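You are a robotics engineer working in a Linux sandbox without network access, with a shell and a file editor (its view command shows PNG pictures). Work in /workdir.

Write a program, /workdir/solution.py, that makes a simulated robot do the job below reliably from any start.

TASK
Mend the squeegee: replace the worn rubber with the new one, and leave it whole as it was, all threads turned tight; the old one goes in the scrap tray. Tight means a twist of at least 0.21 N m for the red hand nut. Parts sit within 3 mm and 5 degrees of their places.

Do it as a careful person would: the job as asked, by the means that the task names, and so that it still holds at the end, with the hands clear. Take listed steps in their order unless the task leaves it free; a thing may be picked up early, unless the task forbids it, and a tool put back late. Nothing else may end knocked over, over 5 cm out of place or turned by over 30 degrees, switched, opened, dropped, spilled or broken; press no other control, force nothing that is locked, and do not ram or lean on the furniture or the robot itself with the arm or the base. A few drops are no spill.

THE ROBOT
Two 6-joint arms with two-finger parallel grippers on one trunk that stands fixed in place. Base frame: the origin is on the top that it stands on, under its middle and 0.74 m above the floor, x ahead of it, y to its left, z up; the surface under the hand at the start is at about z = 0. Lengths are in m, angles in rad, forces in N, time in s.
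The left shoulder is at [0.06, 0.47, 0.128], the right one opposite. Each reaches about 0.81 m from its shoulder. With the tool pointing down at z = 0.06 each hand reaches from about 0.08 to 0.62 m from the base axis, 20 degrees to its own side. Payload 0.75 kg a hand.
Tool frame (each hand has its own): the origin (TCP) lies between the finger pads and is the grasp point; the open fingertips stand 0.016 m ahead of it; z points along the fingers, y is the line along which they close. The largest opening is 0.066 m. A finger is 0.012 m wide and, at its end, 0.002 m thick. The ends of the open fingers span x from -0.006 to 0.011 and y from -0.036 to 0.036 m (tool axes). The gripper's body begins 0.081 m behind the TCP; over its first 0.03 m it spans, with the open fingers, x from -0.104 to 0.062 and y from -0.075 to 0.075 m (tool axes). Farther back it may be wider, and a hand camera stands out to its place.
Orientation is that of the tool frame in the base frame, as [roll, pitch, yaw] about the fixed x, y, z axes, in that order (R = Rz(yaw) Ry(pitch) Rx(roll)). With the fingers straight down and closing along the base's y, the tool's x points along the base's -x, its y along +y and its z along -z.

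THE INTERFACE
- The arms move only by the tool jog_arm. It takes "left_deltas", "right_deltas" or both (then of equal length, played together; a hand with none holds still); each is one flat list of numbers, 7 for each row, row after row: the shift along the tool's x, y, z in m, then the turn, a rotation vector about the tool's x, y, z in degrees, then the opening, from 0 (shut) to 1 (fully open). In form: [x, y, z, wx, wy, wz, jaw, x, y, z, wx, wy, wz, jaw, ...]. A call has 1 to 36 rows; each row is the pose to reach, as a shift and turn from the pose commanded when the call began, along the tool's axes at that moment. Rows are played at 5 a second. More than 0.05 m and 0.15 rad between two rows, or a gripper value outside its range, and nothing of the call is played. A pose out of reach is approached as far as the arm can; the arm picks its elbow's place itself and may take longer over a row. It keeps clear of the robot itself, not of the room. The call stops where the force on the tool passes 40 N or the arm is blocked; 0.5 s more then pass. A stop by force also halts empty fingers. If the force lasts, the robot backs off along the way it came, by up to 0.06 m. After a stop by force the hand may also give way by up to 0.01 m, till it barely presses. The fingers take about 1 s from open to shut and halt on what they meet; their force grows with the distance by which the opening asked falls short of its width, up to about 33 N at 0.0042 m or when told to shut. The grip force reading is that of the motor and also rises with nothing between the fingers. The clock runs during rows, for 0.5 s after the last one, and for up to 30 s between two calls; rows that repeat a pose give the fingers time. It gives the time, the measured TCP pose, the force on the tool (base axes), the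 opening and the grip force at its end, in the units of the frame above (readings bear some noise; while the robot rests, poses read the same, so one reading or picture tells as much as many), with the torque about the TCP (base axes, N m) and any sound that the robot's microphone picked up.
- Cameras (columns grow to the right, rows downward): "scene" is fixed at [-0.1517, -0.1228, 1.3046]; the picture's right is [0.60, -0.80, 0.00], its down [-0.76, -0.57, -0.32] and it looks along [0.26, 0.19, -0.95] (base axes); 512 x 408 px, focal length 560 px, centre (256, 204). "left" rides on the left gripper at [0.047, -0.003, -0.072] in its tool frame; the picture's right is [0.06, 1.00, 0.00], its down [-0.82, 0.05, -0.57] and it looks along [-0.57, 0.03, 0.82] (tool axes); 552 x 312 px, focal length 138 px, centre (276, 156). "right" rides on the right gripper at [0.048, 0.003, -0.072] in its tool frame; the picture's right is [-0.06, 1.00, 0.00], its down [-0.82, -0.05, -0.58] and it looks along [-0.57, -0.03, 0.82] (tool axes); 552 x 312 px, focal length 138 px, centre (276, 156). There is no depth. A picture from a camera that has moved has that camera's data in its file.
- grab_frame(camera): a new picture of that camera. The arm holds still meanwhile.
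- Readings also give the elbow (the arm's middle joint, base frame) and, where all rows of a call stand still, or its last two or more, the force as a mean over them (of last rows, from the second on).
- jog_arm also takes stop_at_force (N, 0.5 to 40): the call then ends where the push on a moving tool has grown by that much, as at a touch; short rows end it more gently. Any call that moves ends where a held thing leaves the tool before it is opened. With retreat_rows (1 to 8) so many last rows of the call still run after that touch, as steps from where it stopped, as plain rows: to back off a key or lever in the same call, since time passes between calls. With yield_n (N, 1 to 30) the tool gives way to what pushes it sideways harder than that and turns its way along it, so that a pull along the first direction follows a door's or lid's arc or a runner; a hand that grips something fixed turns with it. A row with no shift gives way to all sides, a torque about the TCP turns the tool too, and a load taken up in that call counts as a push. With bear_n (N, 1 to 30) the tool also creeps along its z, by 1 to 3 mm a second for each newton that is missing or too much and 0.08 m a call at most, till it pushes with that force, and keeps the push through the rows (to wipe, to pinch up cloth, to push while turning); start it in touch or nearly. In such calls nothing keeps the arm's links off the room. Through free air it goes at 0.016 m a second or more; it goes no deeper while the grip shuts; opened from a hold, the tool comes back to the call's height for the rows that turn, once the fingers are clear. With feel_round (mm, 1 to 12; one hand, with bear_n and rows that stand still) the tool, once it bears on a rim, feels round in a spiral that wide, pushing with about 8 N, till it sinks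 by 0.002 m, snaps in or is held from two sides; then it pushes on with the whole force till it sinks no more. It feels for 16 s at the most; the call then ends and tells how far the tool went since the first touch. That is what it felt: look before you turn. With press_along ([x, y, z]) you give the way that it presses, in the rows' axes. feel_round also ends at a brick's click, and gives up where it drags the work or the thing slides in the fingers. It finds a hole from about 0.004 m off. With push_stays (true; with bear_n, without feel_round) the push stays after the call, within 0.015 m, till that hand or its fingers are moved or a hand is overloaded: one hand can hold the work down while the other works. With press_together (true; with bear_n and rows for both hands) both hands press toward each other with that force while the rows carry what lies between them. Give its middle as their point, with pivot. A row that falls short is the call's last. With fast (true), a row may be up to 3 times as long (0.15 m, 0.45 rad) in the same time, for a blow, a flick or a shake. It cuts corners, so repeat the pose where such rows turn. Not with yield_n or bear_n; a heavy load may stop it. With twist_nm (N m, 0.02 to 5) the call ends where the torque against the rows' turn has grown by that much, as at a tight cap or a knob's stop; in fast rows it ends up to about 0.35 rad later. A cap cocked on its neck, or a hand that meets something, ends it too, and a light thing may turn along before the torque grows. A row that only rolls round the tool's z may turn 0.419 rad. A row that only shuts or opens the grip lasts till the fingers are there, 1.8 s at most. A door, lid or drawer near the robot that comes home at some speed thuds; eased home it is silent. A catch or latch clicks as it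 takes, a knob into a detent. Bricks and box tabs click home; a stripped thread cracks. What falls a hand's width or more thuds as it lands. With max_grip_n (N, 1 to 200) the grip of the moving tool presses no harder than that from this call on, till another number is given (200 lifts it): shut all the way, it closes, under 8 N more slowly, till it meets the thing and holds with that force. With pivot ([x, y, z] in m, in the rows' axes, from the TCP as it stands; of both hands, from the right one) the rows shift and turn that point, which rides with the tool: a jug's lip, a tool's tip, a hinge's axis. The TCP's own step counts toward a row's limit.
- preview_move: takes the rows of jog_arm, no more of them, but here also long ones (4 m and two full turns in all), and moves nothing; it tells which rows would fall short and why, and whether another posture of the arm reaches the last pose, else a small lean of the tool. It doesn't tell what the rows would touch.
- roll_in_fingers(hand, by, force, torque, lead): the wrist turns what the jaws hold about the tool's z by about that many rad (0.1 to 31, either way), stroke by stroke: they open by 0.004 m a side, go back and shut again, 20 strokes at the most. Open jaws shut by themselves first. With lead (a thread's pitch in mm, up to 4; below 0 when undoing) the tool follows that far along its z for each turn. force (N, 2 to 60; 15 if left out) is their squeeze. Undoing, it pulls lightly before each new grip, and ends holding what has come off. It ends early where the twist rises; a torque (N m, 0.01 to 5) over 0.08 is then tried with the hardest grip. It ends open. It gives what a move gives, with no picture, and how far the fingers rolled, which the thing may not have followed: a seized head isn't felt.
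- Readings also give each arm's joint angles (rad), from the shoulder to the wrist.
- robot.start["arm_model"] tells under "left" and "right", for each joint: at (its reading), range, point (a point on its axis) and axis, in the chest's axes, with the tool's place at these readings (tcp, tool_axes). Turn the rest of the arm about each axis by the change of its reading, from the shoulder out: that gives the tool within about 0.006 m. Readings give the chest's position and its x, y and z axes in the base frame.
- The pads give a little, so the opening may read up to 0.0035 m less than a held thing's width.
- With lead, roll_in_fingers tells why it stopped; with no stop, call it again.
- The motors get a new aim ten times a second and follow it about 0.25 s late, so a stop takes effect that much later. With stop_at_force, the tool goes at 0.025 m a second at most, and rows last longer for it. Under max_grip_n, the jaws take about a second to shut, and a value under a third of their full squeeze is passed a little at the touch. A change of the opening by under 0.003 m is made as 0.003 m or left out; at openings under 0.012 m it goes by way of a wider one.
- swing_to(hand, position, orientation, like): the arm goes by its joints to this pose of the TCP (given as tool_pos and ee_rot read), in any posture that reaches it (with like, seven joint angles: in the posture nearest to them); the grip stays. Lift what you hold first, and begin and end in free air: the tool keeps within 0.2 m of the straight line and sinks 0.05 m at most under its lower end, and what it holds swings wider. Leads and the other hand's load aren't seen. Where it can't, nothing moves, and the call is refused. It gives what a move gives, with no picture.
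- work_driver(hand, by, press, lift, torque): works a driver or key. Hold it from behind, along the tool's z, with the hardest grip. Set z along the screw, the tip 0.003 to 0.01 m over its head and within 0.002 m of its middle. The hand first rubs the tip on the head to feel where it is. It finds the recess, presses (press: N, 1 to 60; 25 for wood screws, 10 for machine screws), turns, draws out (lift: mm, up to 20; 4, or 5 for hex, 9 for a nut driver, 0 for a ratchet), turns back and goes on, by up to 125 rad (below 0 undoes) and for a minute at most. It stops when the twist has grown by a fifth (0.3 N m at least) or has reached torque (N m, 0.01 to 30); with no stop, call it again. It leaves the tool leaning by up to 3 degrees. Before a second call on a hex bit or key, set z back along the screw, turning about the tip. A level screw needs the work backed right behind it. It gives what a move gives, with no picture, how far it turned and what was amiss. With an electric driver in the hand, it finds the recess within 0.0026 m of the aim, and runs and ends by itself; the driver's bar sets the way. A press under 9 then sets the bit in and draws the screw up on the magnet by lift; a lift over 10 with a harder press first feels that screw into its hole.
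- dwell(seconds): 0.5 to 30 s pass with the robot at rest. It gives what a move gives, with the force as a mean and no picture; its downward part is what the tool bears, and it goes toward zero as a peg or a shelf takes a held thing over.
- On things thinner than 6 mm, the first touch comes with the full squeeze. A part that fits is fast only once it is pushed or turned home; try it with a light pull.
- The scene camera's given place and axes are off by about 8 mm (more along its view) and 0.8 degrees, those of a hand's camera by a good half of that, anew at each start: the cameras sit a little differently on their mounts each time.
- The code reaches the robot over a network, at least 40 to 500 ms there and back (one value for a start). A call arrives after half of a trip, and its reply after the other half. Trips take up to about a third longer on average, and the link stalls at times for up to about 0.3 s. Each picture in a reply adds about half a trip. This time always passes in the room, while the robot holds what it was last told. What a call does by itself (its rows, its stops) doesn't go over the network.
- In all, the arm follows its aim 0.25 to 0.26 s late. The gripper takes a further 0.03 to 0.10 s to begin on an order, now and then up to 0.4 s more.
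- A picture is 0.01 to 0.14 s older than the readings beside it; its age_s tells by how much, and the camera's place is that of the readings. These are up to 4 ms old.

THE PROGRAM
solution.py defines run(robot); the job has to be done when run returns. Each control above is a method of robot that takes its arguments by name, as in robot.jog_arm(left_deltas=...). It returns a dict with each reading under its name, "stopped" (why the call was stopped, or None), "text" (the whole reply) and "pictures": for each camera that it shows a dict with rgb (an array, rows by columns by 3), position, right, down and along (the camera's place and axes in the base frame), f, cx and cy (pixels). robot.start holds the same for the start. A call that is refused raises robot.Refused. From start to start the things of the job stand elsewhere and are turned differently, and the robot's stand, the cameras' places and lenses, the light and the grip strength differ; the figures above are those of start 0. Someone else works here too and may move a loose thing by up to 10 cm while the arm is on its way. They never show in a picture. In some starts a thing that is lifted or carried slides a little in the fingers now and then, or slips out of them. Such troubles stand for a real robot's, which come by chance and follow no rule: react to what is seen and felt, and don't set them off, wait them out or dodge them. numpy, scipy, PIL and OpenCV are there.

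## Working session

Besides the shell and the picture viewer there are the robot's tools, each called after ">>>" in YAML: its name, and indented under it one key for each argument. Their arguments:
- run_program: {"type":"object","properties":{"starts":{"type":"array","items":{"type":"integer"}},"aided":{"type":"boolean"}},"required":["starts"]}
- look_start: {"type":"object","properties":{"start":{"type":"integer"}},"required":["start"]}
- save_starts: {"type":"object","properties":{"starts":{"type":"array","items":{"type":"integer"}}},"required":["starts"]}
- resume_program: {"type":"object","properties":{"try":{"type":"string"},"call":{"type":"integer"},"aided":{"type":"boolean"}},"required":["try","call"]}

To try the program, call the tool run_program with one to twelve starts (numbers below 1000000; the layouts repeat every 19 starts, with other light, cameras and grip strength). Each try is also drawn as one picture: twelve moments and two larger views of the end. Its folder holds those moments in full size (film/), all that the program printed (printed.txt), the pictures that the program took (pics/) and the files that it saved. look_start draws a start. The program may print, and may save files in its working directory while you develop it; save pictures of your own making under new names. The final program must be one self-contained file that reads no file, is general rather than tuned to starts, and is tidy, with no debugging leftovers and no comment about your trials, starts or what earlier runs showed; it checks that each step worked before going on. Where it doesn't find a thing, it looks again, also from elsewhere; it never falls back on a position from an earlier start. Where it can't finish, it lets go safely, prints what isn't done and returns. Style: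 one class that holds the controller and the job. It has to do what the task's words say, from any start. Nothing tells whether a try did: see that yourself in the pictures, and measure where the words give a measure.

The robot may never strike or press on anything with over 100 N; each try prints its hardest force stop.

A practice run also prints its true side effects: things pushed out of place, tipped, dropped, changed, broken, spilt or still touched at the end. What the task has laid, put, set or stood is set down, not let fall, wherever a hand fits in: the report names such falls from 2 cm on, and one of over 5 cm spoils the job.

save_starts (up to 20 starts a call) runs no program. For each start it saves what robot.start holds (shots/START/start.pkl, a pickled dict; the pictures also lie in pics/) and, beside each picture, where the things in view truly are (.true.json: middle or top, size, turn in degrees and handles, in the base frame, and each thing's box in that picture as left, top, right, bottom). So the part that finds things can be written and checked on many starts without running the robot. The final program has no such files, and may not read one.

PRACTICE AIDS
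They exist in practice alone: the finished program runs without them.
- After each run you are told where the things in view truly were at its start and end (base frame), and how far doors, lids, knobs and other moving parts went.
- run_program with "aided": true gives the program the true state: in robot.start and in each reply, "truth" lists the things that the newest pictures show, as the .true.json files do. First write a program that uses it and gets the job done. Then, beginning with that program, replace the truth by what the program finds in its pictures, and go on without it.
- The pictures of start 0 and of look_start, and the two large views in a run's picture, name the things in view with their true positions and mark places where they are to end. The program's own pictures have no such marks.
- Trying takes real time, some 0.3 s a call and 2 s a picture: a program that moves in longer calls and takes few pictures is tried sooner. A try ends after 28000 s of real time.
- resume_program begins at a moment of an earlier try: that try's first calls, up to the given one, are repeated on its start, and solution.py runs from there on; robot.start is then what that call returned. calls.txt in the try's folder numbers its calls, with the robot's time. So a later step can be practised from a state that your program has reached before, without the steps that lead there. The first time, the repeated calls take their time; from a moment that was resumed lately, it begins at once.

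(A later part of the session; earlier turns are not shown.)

```bash
cd /workdir && cat src/e_job.py
```

```text
    # Planning

    def room(self, points, name):
        """How far these points keep, seen from above, from the robot's posts and from all things but the named one."""
        gaps = [size(points[:, :2] - centre).min() - radius for centre, radius in POSTS]
        for other, T in [*self.at.items(), *self.booked.items()]:
            if other not in (name, self.held):
                local = apply(inv(T), points)[:, :2]
                gaps.append(size(local - np.clip(local, *BOUNDS[other][:, :2])).min())
        return min(gaps)

    def free_spot(self, name, arms):
        """The handiest place on the bare table that these arms reach."""
        here, (low, high) = self.place(name), BOUNDS[name]
        base = np.mgrid[low[0]:high[0]:3j, low[1]:high[1]:11j, 0:1].reshape(3, -1).T
        yaws, spots = [0] if name in NUTS else np.radians([0, 25, -25, 50, -50, 75, -75]), []
        for x, y in product(np.arange(.06, FAR, .02), np.arange(-.44, .45, .02)):
            for yaw in yaws if all(.2 < size((x, y) - arm.foot) < .54 for arm in arms) else ():
                points = apply(flat(x, y, 0, yaw), base)
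                room = self.room(points, name)
                if room > .008 and points[:, 0].max() < FAR:
                    lack = np.maximum(0, [.085 - room, .055 - room, .028 - room, .16 - np.hypot(x, y)])
                    spots.append((size((x, y) - here[:2, 3]) + .1 * abs(yaw) + lack @ (2, 3, 20, 3), x, y, 0, yaw))
        if not spots:
            raise RuntimeError(f'the table has no room for the {name}')
        return flat(*min(spots)[1:])

    def stopovers(self, name, crews):
        """Poses on the table at which a thing may be let go, each in reach of one of these sets of arms."""
        spots = []
        for arms in crews:
            with suppress(RuntimeError):
                spots.append(self.free_spot(name, arms))
        for angle, spot in product((0, 20, 90, 180) if name in NUTS else (0, 55, -55), spots):
            yield tipped(name, spot, angle * DEG, heading(spot))

    def strain(self, arm, T, name, width):
        """How awkward a tool pose at a thing is for an arm, with the fingers this wide; infinite if impossible."""
        body = skin(width)[:, 2] < -.08
        points = apply(T, skin(width)) - np.outer(body, (0, 0, .008))
        if tilt(T) < 122 * DEG or points[:, 2].min() < -.001:
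            return np.inf
        room = min(np.min([size(points[:, :2] - centre) - radius + .018 * body for centre, radius in POSTS]),
                   (FAR + .078 + .6 * points[body, 2] - points[body, 0]).min())
        tops = self.tops((points + AROUND[:, None]).reshape(-1, 3), name).reshape(len(AROUND), -1)
        clear = (points[:, 2] - tops).min(1)
        if room < 0 or clear[0] < -.002:
            return np.inf
        try:
            angles = self.posture(arm, T)
            self.posture(arm, lifted(T, max(0, CRUISE - T[2, 3])))
        except RuntimeError:
            return np.inf
        cramped = 300 * max(0, .0015 - clear[0]) + .8 * (clear[1:6].min() < -.003) + .3 * (clear[6:].min() < -.003)
        return (.1 * abs(angles[5]) + 20 * max(0, abs(angles[5]) - 2.8) + 4 * max(0, 1 - angles[2])
                + 4 * max(0, .5 - angles[4]) + 40 * max(0, .048 - room) + 2 * size(T[:2, 2]) + cramped)

    @staticmethod
    def nut_grasps(T):
        """Tool poses at which the fingers would hold a nut by its rim, each with what speaks against it."""
        base = flat(*middle(NUTS[0], T), np.arctan2(T[1, 2], T[0, 2]) if size(T[:2, 2]) > .1 else heading(T))
        for yaw, lean, depth in product(range(0, 360, 45), (0, 12, -12, 24, -24, 35, -35, 44, -44, -52), (5.3, 3, 1)):
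            tool = base @ downward(0, 0, 0, yaw * DEG, lean * DEG) @ pose((TIP[0] * (lean == 0), 0, depth * MM) - TIP)
            if abs(tool[:3, 1] @ T[:3, 2]) < .2:
                yield abs(lean) / 30 + (5.3 - depth) / 5, tool

    @staticmethod
    def strip_grasps(name, T):
        """The same for the bar or a rubber: by its edges or, if it leans steeply, by its faces."""
        (low, high), x = BOUNDS[name], MARKS[name][1][0]
        holds = [(0, pose((x, 0, .002))), (1, pose((x, 0, .005)))]
        if tilt(T) > 42 * DEG:
            holds = [(1, pose((edge - side * .014, 0, high[2] / 2), spin((0, side * np.pi / 2, 0))))
                     for side, edge in ((-1, low[0]), (1, high[0]))]
        for (cost, hold), yaw, lean, along in product(holds, (90, -90), (0, 12, -12, 24, -24, -36), range(-75, 76, 25)):
            tool = T @ hold @ downward(0, along * MM, abs(lean) / 9 * MM, yaw * DEG, lean * DEG) @ pose(-TIP)
            yield cost + abs(lean) / 15 + abs(along) / 20, tool

    def grasps(self, name):
        """The ways to grasp a thing, the best first; those that went wrong just now count for less."""
        options = self.nut_grasps(self.at[name]) if name in NUTS else self.strip_grasps(name, self.at[name])
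        return sorted(((cost + 1.5 * sum(size(gap(tool, bad) * LEVER) < .012 for bad in self.failed), tool)
                       for cost, tool in options), key=lambda option: option[0])

    def plan(self, name, goal):
        """The arm and the grasp (the tool's pose in the thing's frame) that serve best at both ends, if any does."""
        best, ends, upright = (np.inf, None, None), alike(name, goal), .9 if lowest(name, goal) > .019 else .55
        for (cost, tool), arm in product(self.grasps(name), self.arms):
            if cost > best[0] - .3:
                break
            grasp = inv(self.at[name]) @ tool
            tools, width = [T @ grasp for T in ends if (T @ grasp)[2, 2] < -upright], girth(name, grasp) + PLAY
            cost += self.strain(arm, tool, name, width) if tools else np.inf
            if cost < best[0]:
                slant = min(abs(T[2, 1]) for T in tools) + .05
                cost += min(self.strain(arm, T, name, width) for T in tools if abs(T[2, 1]) < slant)
                best = min(best, (cost, arm, grasp), key=lambda option: option[0])
        return best[1:]

    # Handling

    def height(self, name):
        """How far a part is above its place on the handle."""
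        return (inv(self.at['handle'] @ SEATS[name]) @ self.place(name))[2, 3]

    def on_studs(self, name):
        if name not in self.at:
            return False
        T, seat = self.place(name), self.at['handle'] @ SEATS[name]
        miss = gap(T, seat)
        square = tilt(T) < 12 * DEG if name in NUTS else size(miss[3:]) < 5 * DEG
        return square and size(miss[:2]) < .004 and -.003 < miss[2] < .012

    def in_tray(self, name):
        corners = apply(inv(self.at['tray']) @ self.at[name], CORNERS[name])
        return (abs(corners) < BOUNDS['tray'][1] + (.002, .002, .006)).all()

    def hooked(self, name):
        """Whether a hole of a part is at a stud."""
        apart = apply(self.place(name), HOLES * (name not in NUTS))[:, None] - apply(self.at['handle'], HOLES)
        return size(apart[..., :2]).min() < .008

    def close_on(self, name):
        self.jaws(0, max_grip_n=200)
        if not self.grips():
            self.jaws(self.girth + PLAY)
            raise RuntimeError(f'the fingers missed the {name}')
        self.gripped = name

    def take(self, name):
        """Lifts what the fingers grip; off the studs level and in short steps, watching that the handle stays."""
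        start, T = self.tool(), self.at[name]
        self.at[name], self.held, seen = inv(start) @ T, name, 0
        if name not in NUTS and self.hooked(name) and tilt(T) > 3 * DEG and self.girth > .02:
            upper_hole = max(apply(T, HOLES), key=lambda hole: hole[2])
            start = nudged(start, np.r_[0, 0, 0, np.cross(T[:3, 2], (0, 0, 1))], upper_hole)
        bottom = lowest(name, start @ self.at[name])
        over = size(gap(T, self.at['handle'])[:2]) < .1 and bottom > .015
        for height in np.arange(.009, STUD_TOP + .017 - bottom, .01) if over else ():
            self.step(lifted(start, height - .005))
            self.step(lifted(start, height))
            result = self.match(self.snap(), {'handle': leeway(1, .5, 3, 2)})
            seen = max(seen, result.share['handle'])
            if result.places['handle'][2, 3] > .003 or result.share['handle'] < seen - .45:
                self.sink(start)
                self.release()
                raise RuntimeError(f'the {name} sticks on the studs')
        self.rise()

    def release(self):
        """Lets go. From a thing held by its faces the fingers draw straight back, so that it can fall over."""
        name, T = self.held, self.place(self.held)
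        self.at[name], self.held = T, None
        self.jaws(self.girth + PLAY / 2 + .001)
        if self.girth < .02:
            self.step(self.tool() @ pose((0, 0, -.02)))

    def pick(self, name, arm, grasp):
        """Takes a thing up. Tells False where it is no longer there."""
        self.use(arm)
        self.failed.append(self.at[name] @ grasp)
        self.travel(self.at[name] @ grasp)
        self.jaws(OPEN)
        if not self.still_there(name):
            return False
        self.girth = girth(name, grasp)
        self.jaws(self.girth + PLAY)
        self.settle(lifted(self.at[name] @ grasp, .022), .0015)
        if not self.still_there(name):
            return False
        short = self.sink(self.at[name] @ grasp, stride=.005)
        if short > .004:
            raise RuntimeError(f'the fingers met something beside the {name}')
        self.look()
        if short < .001:
            self.settle(self.at[name] @ grasp, .0012)
        self.close_on(name)
        self.still_there(name)
        self.take(name)
        self.failed.clear()
        return True

    def still_there(self, name):
        seated = self.on_studs(name)
        freedom = leeway(2, 1) if seated else self.freedom(name, self.at[name]) * (1, 1, 1, .5, .5, 1)
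        result = self.look({name: freedom})
        return result.share[name] > .4 if seated else result.sure[name] > .45

    def plan_shove(self, name):
        """The arm and the tool poses, first and last, that push a thing the freest way; a long one along its length."""
        T, (low, high), options = self.at[name], BOUNDS[name], []
        ways = reversals(name, T)
        if name in NUTS:
            ways = [flat(*middle(name, T)[:2], lowest(name, T) + .003, yaw * DEG) for yaw in range(0, 360, 30)]
        for way in ways:
            ends = apply(way, np.array([(MARKS[name][1][0], low[1] + y, .002) for y in (-.018, .06)]))
            ahead = apply(way, np.mgrid[low[0]:high[0]:6j, high[1]:high[1] + .08:21j, .003:1].reshape(3, -1).T)
            blocked = np.mean(self.tops(ahead, name) > ahead[:, 2]) ** .3 + (ahead[:, 0].max() > FAR + .02)
            blocked += any(size(ahead[:, :2] - centre).min() < radius for centre, radius in POSTS)
            for arm, yaw, lean in product(self.arms, np.radians([0, 90, 180, 270]), np.radians([0, 35, -35])):
                tools = [downward(x, y, max(z, 0) + .002 + .006 * abs(lean), heading(way) + yaw, lean) @ pose(-TIP)
                         for x, y, z in ends]
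                options.append((sum(self.strain(arm, tool, name, 0) for tool in tools) + 10 * blocked, arm, *tools))
        cost, *best = min(options, key=lambda option: option[0])
        if cost == np.inf or self.hooked(name):
            raise RuntimeError(f'the {name} is out of reach')
        return best

    def shove(self, name):
        """Pushes a thing out from where the fingers have no room to hold it."""
        self.failed.clear()
        arm, start, end = self.plan_shove(name)
        self.use(arm)
        self.travel(start)
        self.jaws(0)
        self.look()
        self.settle(lifted(start, .02), .002)
        self.lost[name] = self.at.pop(name)
        for share in np.linspace(0, 1, 14)[1:] if self.sink(start, stride=.005) < .004 else ():
            goal = nudged(start, gap(end, start) * share)
            self.step(goal, free=False)
            if size(gap(goal, self.tool())[:3]) > .007:
                self.step(nudged(self.tool(), gap(start, end) / 10))
                break
        self.rise()

    def fetch(self, name, goal):
        """Takes a thing up so that it can go to the goal; by way of the table if it must change hands or turn."""
        for _ in range(8):
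            if not self.on_studs(name):
                self.find(name)
            for spot in chain([goal], self.stopovers(name, [[self.nearest_arm(goal[:3, 3])], self.arms])):
                arm, grasp = self.plan(name, spot)
                if arm:
                    break
            if not arm or (len(self.failed) > 1 and not self.hooked(name)):
                self.shove(name)
            elif not self.pick(name, arm, grasp):
                self.lost[name] = self.at.pop(name)
            elif spot is goal:
                return
            else:
                self.lay(spot)
        raise RuntimeError(f'the {name} cannot be got hold of')

    def check_grasp(self):
        """Sees how the held thing sits in the fingers now."""
        name, view, results = self.held, self.snap(), []
        for scale in (1, 1, 2, 3):
            results.append(self.match(view, {name: SLIDE * scale}))
            best = max(results, key=lambda result: result.sure[name] + result.share[name])
            if best.sure[name] > .9 - .1 * len(results):
                break
        if best.sure[name] + best.share[name] < 1:
            raise RuntimeError(f'the {name} cannot be made out in the fingers')
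        self.adopt(best)
        return best

    def handiest(self, poses):
        """Of these poses for the held thing, the one that suits the arm best."""
        grasp, width = inv(self.at[self.held]), self.girth + PLAY
        return min(poses, key=lambda T: self.strain(self.arm, T @ grasp, self.held, width) + 5 * abs((T @ grasp)[2, 1]))

    def put(self, base, seat, rim=0.0):
        """Sets the held thing down at a seat on the base, past studs or walls whose rim is this far above that seat."""
        name = self.held
        seat = inv(self.at[base]) @ self.handiest(alike(name, self.at[base] @ seat))

        def goal():
            return self.at[base] @ seat @ inv(self.at[name])

        for k in range(7):
            self.travel(goal()) if k == 0 else self.step(lifted(goal(), rim + .012))
            if self.check_grasp().share[base] < .5 and base == 'tray':
                raise RuntimeError('the tray is not where it was')
            aside = flat(np.cos(2.4 * k) * MM, np.sin(2.4 * k) * MM, 0) if k > 1 else np.eye(4)
            self.settle(lifted(goal(), rim + .007), .0015)
            self.check_grasp()
            self.settle(lifted(aside @ goal(), rim + .004), .0008 if base == 'handle' else .002)
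            if rim > .008 and (self.sink(lifted(aside @ goal(), rim - .004)) > .002
                               or self.sink(lifted(goal(), .003), stride=.004) > .002):
                continue
            if self.sink(aside @ goal(), depth=.003 * (base == 'handle')) < (.002 if base == 'handle' else .004):
                break
            if base == 'cradle':
                raise RuntimeError(f'something lies under the {name}')
        else:
            raise RuntimeError(f'the {name} does not go into its place')
        self.release()
        T, seat = self.at[name], self.at[base] @ seat
        self.at[name] = flat(*T[:2, 3], seat[2, 3], heading(T)) if tilt(seat) < 25 * DEG else T

    def lay(self, spot):
        self.put('cradle', inv(self.at['cradle']) @ spot)
        self.rise()

    # The nuts

    def clasp(self, nut, wrist):
        """Winds the wrist to this angle with the fingers open, and grips a nut on its stud squarely."""
        if size(gap(self.tool(), self.at[nut])[:2]) > .01 or self.tool()[2, 3] > CRUISE - .01:
            self.use(self.nearest_arm(self.at[nut][:3, 3]))
            self.travel(self.facing(self.at[nut][:3, 3], CRUISE))
        self.girth = girth(nut, np.eye(4))
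        self.jaws(self.girth + PLAY)
        self.roll(wrist)
        self.see_nut(nut)
        goal = downward(*self.at[nut][:3, 3] + (0, 0, .018), heading(self.tool()))
        if self.tool()[2, 3] > goal[2, 3] + .008:
            self.settle(lifted(goal, .015), .0015)
            self.sink(goal, stride=.005)
            self.see_nut(nut)
            goal[:3, 3] = self.at[nut][:3, 3] + (0, 0, .018)
        self.settle(goal)
        self.close_on(nut)

    def see_nut(self, nut):
        if self.look({nut: leeway(1, z=1.5)}).share[nut] < .4 or not self.on_studs(nut):
            self.lost[nut] = self.at.pop(nut)
            raise RuntimeError(f'the {nut} is not on its stud')
        return self.height(nut)

    def unscrew(self, nut):
        """Turns a nut till it is through its thread and lifts it off."""
        to_go = THREAD - self.height(nut) + PITCH / 3
        for _ in range(14):
            self.clasp(nut, -WRIST)
            to_go += PITCH * self.roll(WRIST, PITCH) / (2 * np.pi)
            if self.see_nut(nut) > THREAD - (.0015 if to_go < 0 else .00025):
                return self.take(nut)
        raise RuntimeError(f'the {nut} does not come off')

    def screw(self, nut):
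        """Runs a nut down its stud and tightens it."""
        drags = [.15]
        for _ in range(16):
            self.clasp(nut, WRIST)
            height = self.height(nut)
            if height > THREAD - .002:
                self.sink(self.tool(), depth=.003, stride=.0015)
            pace = .4 if height > 2 * PITCH else .1
            for wrist in (-WRIST,) if pace > .1 else (0, -WRIST):
                self.roll(wrist, PITCH, pace, twist_nm=.15)
                if self.now['stopped'] or self.reading('moment')[2] > np.median(drags) + .2:
                    twist = self.tighten(np.median(drags))
                    if twist > 1.2 * TIGHT:
                        self.jaws(self.girth + PLAY)
                        if self.see_nut(nut) < .0015:
                            return
                        self.unscrew(nut)
                        raise RuntimeError(f'the {nut} jammed above the bar')
                else:
                    drags.append(self.reading('moment')[2])
        raise RuntimeError(f'the {nut} does not get tight')

    def tighten(self, drag):
        """Turns on in small steps while the twist grows. Gives the twist reached, beyond the wrist's own drag."""
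        twists = [0]
        while twists[-1] < 1.7 * TIGHT and len(twists) < 16 and self.joints()[5] > -WRIST - .05:
            self.roll(self.joints()[5] - .05)
            twists.append(self.reading('moment')[2] - drag)
        return max(twists)

    # The job

    def survey(self):
        """Tunes each hand on the squeegee, and then puts the frame where both of them have it."""
        self.at = {}
        for arm in self.arms:
            self.use(arm)
            self.calibrate()
            self.find_squeegee()
        back = nudged(np.eye(4), -np.r_[self.error[30:32], 0, 0, 0, self.error[32]], self.anchor)
        self.at = {name: back @ T for name, T in self.at.items()}
        self.error[30:] = 0

    def make_room(self):
        for name in ('new rubber', 'tray'):
            self.find(name)
        self.booked['clamp bar'] = self.free_spot('clamp bar', [self.nearest_arm(self.at['handle'][:3, 3])])

    def take_off(self, name):
        """Takes a nut or the bar off the studs and sets it aside."""
        self.booked.pop(name, None)
        if not self.on_studs(name):
            self.find(name)
            if lowest(name, self.at[name]) < .002 and self.room(apply(self.at[name], CORNERS[name]), name) > .03:
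                return
        spot = self.free_spot(name, [self.nearest_arm(self.at[name][:3, 3])])
        if name in NUTS and self.on_studs(name):
            self.unscrew(name)
        else:
            self.fetch(name, spot)
        self.lay(spot)

    def scrap(self, name):
        """Lays a thing in the tray, and sees that it is in there."""
        seat = flat(-MARKS[name][1][0], 0, TRAY_FLOOR)
        self.find('tray')
        if not self.on_studs(name):
            self.find(name)
            if self.in_tray(name) and (self.failed or not self.plan(name, self.at['tray'] @ seat)[0]):
                return
        self.fetch(name, self.at['tray'] @ seat)
        self.put('tray', seat, BOUNDS['tray'][1, 2] - TRAY_FLOOR)
        self.find('tray')
        self.find(name)
        if not self.in_tray(name):
            raise RuntimeError(f'the {name} is not in the tray')

    def put_on(self, name):
        """Puts a part on the studs; a nut is then screwed tight."""
        if name in self.lost:
            self.find(name)
        if not self.on_studs(name) or (name not in NUTS and self.height(name) > .002):
            seat = lifted(SEATS[name], THREAD - .0003) if name in NUTS else SEATS[name]
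            self.fetch(name, self.at['handle'] @ seat)
            self.put('handle', seat, STUD_TOP - seat[2, 3])
        if name in NUTS:
            self.screw(name)
        self.rise()
        result = self.look({name: leeway(1.5, 1, 1.5, 1)})
        if result.share[name] < .4 or not self.on_studs(name) or self.height(name) > .002:
            self.lost[name] = self.at.pop(name)
            raise RuntimeError(f'the {name} does not sit in its place')

    def let_go(self):
        """Gets the hand free and clear, setting down what it holds."""
        if self.held:
            name = self.held
            spots = [T for way in self.stopovers(name, [[self.arm]]) for T in alike(name, way)]
            goal = self.handiest(spots) @ inv(self.at[name])
            self.travel(goal)
            self.sink(goal, depth=.01, stride=.003)
            self.release()
            self.lost[name] = self.at.pop(name)
        elif self.arm.jaw == 0:
            self.jaws(min(OPEN, self.reading('width') + .012))
        self.rise()

    def persist(self, step, *names):
        """Does a step, and begins it anew when it goes wrong. Tells whether it got done."""
        for _ in range(10):
            try:
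                self.let_go()
                step(*names)
                return True
            except Exception as trouble:
                print(f'{step.__name__.replace("_", " ")} {" ".join(names)}: {trouble}')
        return False

    def withdraw(self):
        self.park()

    def mend(self):
        steps = [(self.survey,), (self.make_room,), *[(self.take_off, name) for name in (*NUTS, 'clamp bar')],
                 (self.scrap, 'worn rubber'), *[(self.put_on, name) for name in ('new rubber', 'clamp bar', *NUTS)]]
        while steps and self.persist(*steps[0]):
            steps.pop(0)
        self.persist(self.withdraw)
        undone = [' '.join([step.__name__.replace('_', ' '), *names]) for step, *names in steps]
        print('Not done: ' + ', '.join(undone) + '.' if undone else 'The squeegee is mended.')


def run(robot):
    Mender(robot).mend()
```

```bash
cd /workdir && cat src/a_geom.py src/b_vision.py
```

```text
"""Replaces the worn rubber of a squeegee with the new one.

The hand cameras match simple solid models to the edges in their pictures. Each match places the things
and also teaches a Kalman filter how far the hand truly lies from where its motors read it.
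"""
from contextlib import suppress
from functools import cache
from itertools import chain, product
from types import SimpleNamespace

import cv2
import numpy as np
from scipy.linalg import block_diag
from scipy.ndimage import uniform_filter1d
from scipy.optimize import least_squares, linprog
from scipy.spatial import ConvexHull
from scipy.spatial.transform import Rotation

MM, DEG = 1e-3, np.pi / 180
RANDOM = np.random.default_rng(0)


# Poses are 4 x 4 matrices; a small motion is a shift and a rotation vector, both in base axes.

def spin(vector):
    return cv2.Rodrigues(np.array(vector, float))[0]


def pose(position=(0, 0, 0), rotation=np.eye(3)):
    T = np.eye(4)
    T[:3, :3], T[:3, 3] = rotation, position
    return T


def flat(x, y, z=0, yaw=0):
    return pose((x, y, z), spin((0, 0, yaw)))


def downward(x, y, z, yaw=0, lean=0):
    """A tool pose with the fingers down, leaning about the line along which they close."""
    return flat(x, y, z, yaw) @ pose(rotation=spin((0, np.pi + lean, 0)))


def lifted(T, height):
    return pose((0, 0, height)) @ T


def heading(T):
    return np.arctan2(-T[0, 1], T[1, 1])


def tilt(T):
    return np.arccos(np.clip(T[2, 2], -1, 1))


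def apply(T, points):
    return points @ T[:3, :3].T + T[:3, 3]


def inv(T):
    return pose(-T[:3, :3].T @ T[:3, 3], T[:3, :3].T)


def nudged(T, motion, pivot=None):
    pivot = T[:3, 3] if pivot is None else pivot
    R = spin(motion[3:])
    return pose(pivot + motion[:3] - R @ pivot, R) @ T


def gap(A, B):
    """The motion that takes B to A."""
    return np.concatenate([A[:3, 3] - B[:3, 3], cv2.Rodrigues(A[:3, :3] @ B[:3, :3].T)[0].ravel()])


def size(vector):
    return np.linalg.norm(vector, axis=-1)


def leeway(xy, yaw=0, z=0, tilt=0, roll=0):
    """Standard deviations of a pose, from millimetres and degrees. A long thing may also roll about its length."""
    return np.array([xy * MM, xy * MM, z * MM, tilt * DEG, (tilt + roll) * DEG, yaw * DEG])


# Models, in millimetres. A stuff's tint is its log red/green and log blue/green against the table, and their spread.

TINTS = {'table': (0, 0, .06), 'wood': (.30, -.36, .1), 'blue': (-.45, .85, .15), 'metal': (-.02, .13, .1),
         'mirror': (.1, 0, .3), 'orange': (.45, -.45, .25), 'green': (-.65, -.3, .15), 'red': (1, .1, .2),
         'brass': (.25, -.7, .2), 'grey': (-.04, .2, .08), 'hole': (0, .1, .7), 'hand': (0, .1, .1)}
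STUFFS = list(TINTS)


def solid(stuff, corners, traced=True):
    """A convex solid: its planes, and its edges with the two planes that meet in each."""
    corners = np.array(corners, float) * MM
    hull = ConvexHull(corners)
    planes, face = np.unique(hull.equations.round(7), axis=0, return_inverse=True)
    face = face.ravel()
    edges = np.array([(*np.delete(hull.simplices[i], k), face[i], face[j]) for i, row in enumerate(hull.neighbors)
                      for k, j in enumerate(row) if i < j and face[i] != face[j]])
    return dict(stuff=STUFFS.index(stuff), planes=planes, edges=corners[edges[:, :2]], faces=edges[:, 2:],
                traced=traced)


def box(stuff, xs, ys, zs, traced=True):
    return solid(stuff, [(x, y, z) for x in xs for y in ys for z in zs], traced)


def drum(stuff, x, y, zs, radius, sides=16):
    angles = np.arange(sides) * 2 * np.pi / sides
    return solid(stuff, [(x + radius * np.cos(a), y + radius * np.sin(a), z) for a in angles for z in zs])


def ridge(stuff, xs, ys, zs, radius):
    """A box with its upper edges rounded."""
    arc = np.radians([0, 30, 60, 90])
    ball = np.array([(np.cos(a) * np.cos(b), np.sin(a) * np.cos(b), np.sin(b)) for a in arc for b in arc])
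    top = np.vstack([(xs[i], ys[j], zs[1]) + radius * (ball - 1) * (2 * i - 1, 2 * j - 1, 1)
                     for i, j in np.ndindex(2, 2)])
    return solid(stuff, np.vstack([top, top * (1, 1, 0) + (0, 0, zs[0])]))


def plate(xs, ys, zs):
    return [box('metal', xs, ys, (zs[1] - .05, zs[1])), box('mirror', xs, ys, (zs[0], zs[1] - .05), False)]


@cache
def bar_on_edge(side):
    """The clamp bar with this narrow side up; its broad faces then mirror the table."""
    return [box('metal', (side * 14.95, side * 15), (-100, 100), (0, 12)),
            box('mirror', (-side * 15, side * 14.95), (-100, 100), (0, 12), False)]


def holes(top, x=0):
    return [drum('hole', x, y, (top - .01, top + .05), 5) for y in (-55, 55)]


def rubber(stuff, width=50):
    return [box(stuff, (-12 - width / 2, -12 + width / 2), (-100, 100), (0, 9))] + holes(9, 12 * (width / 50 - 1))


def trough(half_width, half_length, height, radius):
    """A floor and four walls, each with half of its two round corners."""
    solids = [box('grey', (3 - half_width, half_width - 3), (3 - half_length, half_length - 3), (0, 4))]
    for side in (0, 90, 180, 270):
        arc = np.radians(side + np.array([-45, -22, -.01, .01, 22, 45]))
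        out = np.c_[np.cos(arc), np.sin(arc)]
        rim = np.sign(out) * (half_width - radius, half_length - radius) + radius * out
        solids.append(solid('grey', [(x, y, z) for x, y in rim for z in (0, height)]))
    return solids


@cache
def fingers(width):
    """The gripper at this opening, as far as it hides things from its own camera."""
    finger = [(8.9, 0, 12.3), (-1.1, 0, 12.3), (8.9, 2, 12.3), (-1.1, 2, 12.3), (17.4, 0, -28.7), (17.4, 20.5, -28.7),
              (-18.1, 0, -33.7), (-18.1, 20, -33.7), (-28, 0, -58.7), (19, 0, -58.7), (19, 40, -58.7)]
    carriage = [(x, y, z) for y in (0, 45) for x, z in [(17, -29), (23, -38), (25, -48), (25, -66), (-26, -66)]]
    body = box('hand', (-104, 10), (-75, 75), (-110, -76), False)
    return [solid('hand', (np.array(part) + (0, width / MM / 2, 0)) * (1, side, 1), False)
            for part in (finger, carriage) for side in (1, -1)] + [body]


@cache
def skin(width):
    """Points all over the outside of the gripper at this opening."""
    finger = [(x, side * (width / MM / 2 + y), 12.3 - back) for back in range(0, 42, 6) for side in (1, -1)
              for x in (-1.1 - .41 * back, 4, 8.9 + .21 * back) for y in (0, 2 + .45 * back)]
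    body = [(x, y, -81) for x in np.linspace(-104, 62, 9) for y in (-35, -12, 12, 35)]
    return np.array(finger + body + [(0, y, -81) for y in (-75, -55, 55, 75)]) * MM


NUT = [drum('red', 0, 0, (6, 16), 14.7, 24), drum('brass', 0, 0, (0, 16.05), 7.5)]
SHAPES = {
    'cradle': [box('wood', (-28.1, 89.8), (-125, 125), (.5, 12)), box('wood', (-28.1, -16.2), (-125, 125), (.5, 17)),
               *[box('wood', (20.1, 89.8), (side * 101.3, side * 125), (12, 23.6)) for side in (1, -1)],
               box('wood', (76.3, 89.8), (-101.3, 101.3), (12, 23.6))],
    'handle': plate((-15, 75), (-100, 100), (12, 20)) + [ridge('blue', (40, 75), (-100, 100), (20, 37.4), 6.1)]
    + [drum('mirror', 0, y, (20, 52), 3.5) for y in (-55, 55)],
    'worn rubber': rubber('orange'), 'new rubber': rubber('green'),
    'clamp bar': plate((-15, 15), (-100, 100), (0, 12)) + holes(12),
    'left nut': NUT, 'right nut': NUT, 'tray': trough(55, 125, 30, 10)}
CORNERS = {name: np.vstack([s['edges'] for s in solids]).reshape(-1, 3) for name, solids in SHAPES.items()}
BOUNDS = {name: np.percentile(corners, (0, 100), axis=0) for name, corners in CORNERS.items()}
NUTS = ('left nut', 'right nut')

# Each part's place on the handle, whose frame lies at table level midway between the studs.
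SEATS = {'worn rubber': flat(0, 0, .020), 'new rubber': flat(0, 0, .020), 'clamp bar': flat(0, 0, .029),
         'left nut': flat(0, .055, .041), 'right nut': flat(0, -.055, .041)}
HOLES = np.array([(0, .055, .005), (0, -.055, .005)])
STUD_TOP, PITCH, THREAD = .052, 1.25 * MM, 7.5 * MM
TIGHT = .21     # the twist asked for at a nut
TRAY_FLOOR = .004
FAR = .34       # the table beyond is left to the leaflet

# How a dropped part may come to rest: tilt and yaw of a nut; height and lean of a long part, or a nut, on the studs.
ATTITUDES = [(0, 0), (180, 0), *product((90, 45, 135), range(0, 360, 45))]
HANGS = [(0, 0), (.012, 15), (.024, 15), (.024, 0)], [(.007, 0)]

# What to search a picture for: stuff, the middle of its top face in the thing's frame, and that face's size.
MARKS = {'handle': ('blue', (.057, 0, .034), (.035, .2)), 'tray': ('grey', (0, 0, .02), (.11, .25)),
         'worn rubber': ('orange', (-.012, 0, .009), (.05, .2)), 'new rubber': ('green', (-.012, 0, .009), (.05, .2)),
         'clamp bar': ('metal', (0, 0, .012), (.03, .2)), 'bar on edge': ('metal', (0, 0, .03), (.012, .2)),
         **dict.fromkeys(NUTS, ('red', (0, 0, .011), (.028, .028)))}


def middle(name, T):
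    return apply(T, np.array(MARKS[name][1]))


def lowest(name, T):
    return apply(T, CORNERS[name])[:, 2].min()


@cache
def footprint(name):
    """Points all over a thing's underside."""
    low, high = BOUNDS[name]
    return np.mgrid[low[0] + .003:high[0] - .002:.003, low[1] + .003:high[1] - .002:.003, 0:1].reshape(3, -1).T


def turned(name, T, angle=np.pi):
    """The thing's pose after a turn about the upright through its middle."""
    return nudged(T, np.r_[np.zeros(5), angle], middle(name, T))


def reversals(name, T):
    """The pose, and that with the thing's ends changed over."""
    return [T, nudged(T, np.r_[0, 0, 0, np.pi * T[:3, 2]], middle(name, T))]


def tipped(name, T, angle, yaw=0):
    """The thing at the same spot and level, but tilted by this angle."""
    U = flat(*middle(name, T), yaw) @ pose(rotation=spin((0, angle, 0))) @ pose(-np.array(MARKS[name][1]))
    return lifted(U, lowest(name, T) - lowest(name, U))


def girth(name, grasp):
    """How wide a thing is between the fingers, with the tool at this pose in its frame."""
    return np.ptp(BOUNDS[name][:, 2 if abs(grasp[2, 1]) > .7 else 0])


def alike(name, T):
    """The poses that come to the same for a thing."""
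    if name not in NUTS:
        return reversals(name, T) if name == 'worn rubber' else [T]
    rolls = np.arange(0, 360, 15) if 10 * DEG < tilt(T) < 170 * DEG else [0]
    return [turned(name, T, yaw * DEG) @ flat(0, 0, 0, roll * DEG) for yaw in range(0, 360, 45) for roll in rolls]


# Pictures. A view holds a camera's pose T, focal length f, centre c and the picture rgb.

def project(view, points):
    local = apply(inv(view['T']), points)
    return local[..., :2] / np.maximum(local[..., 2:], 1e-4) * view['f'] + view['c']


def sample(image, pixels):
    pixels = (pixels - .5).astype(np.float32)
    return cv2.remap(image, pixels[..., 0], pixels[..., 1], cv2.INTER_LINEAR, borderMode=cv2.BORDER_REPLICATE)


def in_frame(view, pixels):
    return ((pixels > 3) & (pixels < np.array(view['rgb'].shape[1::-1]) - 3)).all(-1)


def tint(rgb):
    level = np.log(rgb + 12)
    return level[..., ::2] - level[..., 1:2]


def cast(view, pixels, bodies):
    """Depth and stuff of what the bodies show at these pixels."""
    rays = np.c_[(pixels - view['c']) / view['f'], np.ones(len(pixels))]
    depth, stuff = np.full(len(rays), 1e9), np.zeros(len(rays), int)
    for body in bodies:
        camera = inv(body['T']) @ view['T']
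        for s in body['solids']:
            normals = s['planes'][:, :3]
            slope = rays @ (normals @ camera[:3, :3]).T
            cut = -(normals @ camera[:3, 3] + s['planes'][:, 3]) / np.where(abs(slope) < 1e-12, 1e-12, slope)
            near, far = np.where(slope < 0, cut, 0).max(1), np.where(slope >= 0, cut, 1e9).min(1)
            hit = (near > 0) & (near < far) & (near < depth)
            depth[hit], stuff[hit] = near[hit], s['stuff']
    return depth, stuff


def outline(view, bodies):
    """Points on the visible edges of the bodies, with the stuffs expected on their two sides."""
    marks = []
    for k, body in enumerate(bodies):
        eye = apply(inv(body['T']), view['T'][:3, 3])
        for s in body['solids']:
            if not (s['traced'] and body['traced']):
                continue
            front = (s['planes'][:, :3] @ eye + s['planes'][:, 3] > 0)[s['faces']]
            edges = apply(body['T'], s['edges'][front[:, 0] != front[:, 1]])
            ends = project(view, edges)
            for (a, b), count in zip(edges, np.minimum(size(ends[:, 1] - ends[:, 0]) / 3 + .75, 80).astype(int)):
                way = (b - a) / size(b - a)
                lengthwise = abs(way @ body['T'][:3, 1]) > .7
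                marks += [(*(a + (b - a) * (i + .5) / count), *way, k, s['stuff'], lengthwise) for i in range(count)]
    marks = np.reshape(marks, (-1, 9))
    marks = marks[in_frame(view, project(view, marks[:, :3]))]
    point, (who, own, lengthwise) = marks[:, :3], marks[:, 6:].T.astype(int)
    pixel, distance = project(view, point), apply(inv(view['T']), point)[:, 2]
    tangent = project(view, point + 1e-4 * marks[:, 3:6]) - pixel
    tangent /= size(tangent)[:, None] + 1e-12
    normal = tangent[:, ::-1] * (1, -1)
    depth, stuff = cast(view, np.vstack([pixel + k * normal for k in (0, -2.5, -.4, .4, 2.5)]), bodies)
    stuff = stuff.reshape(5, len(point))
    keep = ((distance > .01) & (depth[:len(point)] > distance - .002) & (stuff != STUFFS.index('hand')).all(0)
            & (stuff[1] == stuff[2]) & (stuff[2] != stuff[3]) & (stuff[3] == stuff[4]) & (stuff[2:4] == own).any(0))
    found = dict(point=point, who=who, lengthwise=lengthwise > 0, pixel=pixel, distance=distance, tangent=tangent,
                 normal=normal, sides=stuff[2:4].T)
    return {key: value[keep] for key, value in found.items()}


def likeness(edge, change):
    """How well changes of tint across the outline points, a row for each point, agree with the expected ones."""
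    sides = np.array(list(TINTS.values()))[edge['sides']]
    wanted = (sides[:, 1, :2] - sides[:, 0, :2])[:, None]
    return np.exp(-(size(change - wanted) / (size(sides[:, :, 2])[:, None] + .3 * size(wanted))) ** 2 / 2)


def contrast(colours, edge, shifts, width):
    """A rough count of the outline points that lie on a fitting edge, for each column of shifts in the picture."""
    pixels, across = edge['pixel'][:, None] + shifts, width * edge['normal'][:, None]
    change = sample(colours, pixels + across) - sample(colours, pixels - across)
    return (likeness(edge, change[..., :2]) * np.clip(size(change) / .15 - .3, 0, 1)).sum(0)


def edge_scores(view, edge, reach):
    """Places half a pixel apart across each outline point, and how well each shows the edge."""
    offsets = np.arange(-reach - 3, reach + 3.01, .5)
    line = edge['pixel'][:, None] + offsets[:, None] * edge['normal'][:, None]
    rgb = sum(sample(view['rgb'], line + k * edge['tangent'][:, None]) for k in (-1, 0, 1)) / 3
    slope = size(rgb[:, 2:] - rgb[:, :-2])[:, 4:-4]
    before, peak, after = slope[:, :-2], slope[:, 1:-1], slope[:, 2:]
    place = offsets[6:-6] + np.clip(.25 * (before - after) / np.minimum(before - 2 * peak + after, -1e-6), -.25, .25)
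    tints = tint(uniform_filter1d(rgb, 3, axis=1))
    sharp = np.clip((peak - 4) / 10, 0, 1) * (peak >= before) * (peak > after)
    return place, sharp * likeness(edge, tints[:, 10:-2] - tints[:, 2:-10])


def flow(view, edge, bodies, pivot):
    """How the outline points move in the picture with a motion of the camera and one of each body."""
    slopes = np.concatenate([np.tile(np.eye(2) * view['f'], (len(edge['who']), 1, 1)),
                             (view['c'] - edge['pixel'])[..., None]], 2)
    slopes = slopes / edge['distance'][:, None, None] @ view['T'][:3, :3].T

    def about(centre):
        return np.concatenate([slopes, np.cross((edge['point'] - centre)[:, None], slopes)], 2)

    held = np.array([body['held'] for body in bodies])[edge['who'], None, None]
    return np.concatenate([-about(pivot) * ~held] + [about(body['T'][:3, 3]) * (edge['who'] == k)[:, None, None]
                                                     for k, body in enumerate(bodies)], 2)


def fit(view, bodies, covariance, pivot):
    """Moves the camera (about the pivot) and the bodies, each within its leeway, till outlines and picture agree."""
    roots = [np.kron(np.eye(2), body['axes']) * body['leeway'] for body in bodies]
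    spread = block_diag(covariance, *[root @ root.T for root in roots]) + 1e-14 * np.eye(6 * len(bodies) + 6)
    prior, root = np.linalg.inv(spread), np.linalg.cholesky(spread)
    blocks = [slice(k, k + 6) for k in range(0, len(spread), 6)]
    colours = cv2.GaussianBlur(np.dstack([tint(view['rgb']), np.log(view['rgb'].mean(2) + 12)]), (0, 0), .8)
    x, camera, placed = np.zeros(len(spread)), view, bodies
    for tolerance, scales in ((3.5, (1, .5)), (2.5, (.5, .2)), (2.5, ()), (1.8, ()), (1.2, ()), (.8, ()), (.6, ())):
        edge = outline(camera, placed)
        if not len(edge['who']):
            return None
        motion = flow(camera, edge, placed, pivot + x[:3])
        J = np.einsum('ni,nij->nj', edge['normal'], motion)
        change = np.zeros(len(x))
        for scale, block in product(scales, blocks):
            doubt = size(J @ root[:, block]) * scale
            if doubt.max() > 1.5:
                draws = np.vstack([change, change + scale * RANDOM.standard_normal((400, 6)) @ root[:, block].T])
                part = np.flatnonzero(doubt > .01)
                shifts = (motion[part] @ draws.T).transpose(0, 2, 1)
                worth = contrast(colours, {key: value[part] for key, value in edge.items()}, shifts, tolerance)
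                change = draws[(worth - ((draws + x) @ prior * (draws + x)).sum(1) / 2).argmax()]
        if not scales:
            place, score = edge_scores(view, edge, int(2 * tolerance + 1.5))
            for _ in range(4):
                off = place - (J @ change)[:, None]
                weight = score / (1 + (off / tolerance) ** 2) ** 2 / max(tolerance, 1) ** 2
                best = np.arange(len(J)), weight.argmax(1)
                information = J.T * weight[best] @ J + prior
                change = np.linalg.solve(information, J.T @ (weight * place)[best] - prior @ x)
        x += change
        camera = dict(view, T=nudged(view['T'], x[:6], pivot))
        placed = [dict(body, T=nudged(nudged(body['T'], x[block]), x[:6] * body['held'], pivot))
                  for block, body in zip(blocks[1:], bodies)]
    return dict(edge, off=off[best], good=(abs(off[best]) < 1) & (score[best] > .15), bodies=placed, error=x[:6],
                covariance=np.linalg.inv(information)[:6, :6])


def search(view, mark, level):
    """Likely poses of a thing lying at this level, by the colour and size of its top face, the likeliest first."""
    stuff, centre, extent = mark
    cell = .003
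    grid = np.stack(np.meshgrid(np.arange(-.06, .56, cell), np.arange(-.66, .66, cell), level + centre[2],
                                indexing='ij'), -1)[:, :, 0]
    pixels = project(view, grid)
    offset = grid - view['T'][:3, 3]
    seen = in_frame(view, pixels) & (sample(view['blind'], pixels) < .5) & (size(offset) < -2.6 * offset[..., 2])
    if seen.sum() < 500:
        return []
    rgb = sample(view['rgb'], pixels)
    light = rgb.mean(2)
    table = np.median(rgb[seen & (light >= np.median(light[seen]))], axis=0)
    *wanted, spread = TINTS[stuff]
    hue = tint(rgb) - tint(table)
    like = np.exp(-(size(hue - wanted) / (spread + .3 * size(wanted))) ** 2 / 2)
    if stuff == 'grey':
        like = np.clip((.72 - light / table.mean()) / .15, 0, 1) * np.sqrt(like)
    elif stuff == 'metal':
        like = np.clip((hue[..., 1] - .02) / .06, 0, 1) * (like > .3) * (light > .35 * table.mean())
    elif stuff == 'red':
        like = np.clip((hue[..., 0] + np.minimum(hue[..., 1], 0) - .12) / .08, 0, 2)
    like = like * seen
    span = np.arange(-50, 51) * cell
    span = span[abs(span) < size(extent) / 2 + .015]
    offsets = np.stack(np.meshgrid(span, span, indexing='ij'), -1)
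    yaws = np.arange(0, np.pi, 5 * DEG) if extent[1] > extent[0] else [0]
    scores = []
    for yaw in yaws:
        beyond = (abs(offsets @ spin((0, 0, yaw))[:2, :2]) - np.array(extent) / 2).max(2)
        inside, around = beyond < 0, (beyond > .004) & (beyond < .015)
        scores.append(sum(cv2.filter2D(image, -1, part / part.sum(), borderType=cv2.BORDER_CONSTANT)
                          for image, part in ((1.5 * like - .5 * seen, inside), (-like, around))))
    best, turn = np.max(scores, 0) * (grid[..., 0] < FAR + .08), np.argmax(scores, 0)
    poses, floor = [], np.clip(best.max() / 2, .15, .3)
    while best.max() > floor and len(poses) < 3:
        peak = np.unravel_index(best.argmax(), best.shape)
        poses.append(flat(*grid[peak], yaws[turn[peak]]) @ pose(-np.array(centre)))
        best[size(grid - grid[peak]) < extent[1] / 2 + .01] = 0
    return poses
```

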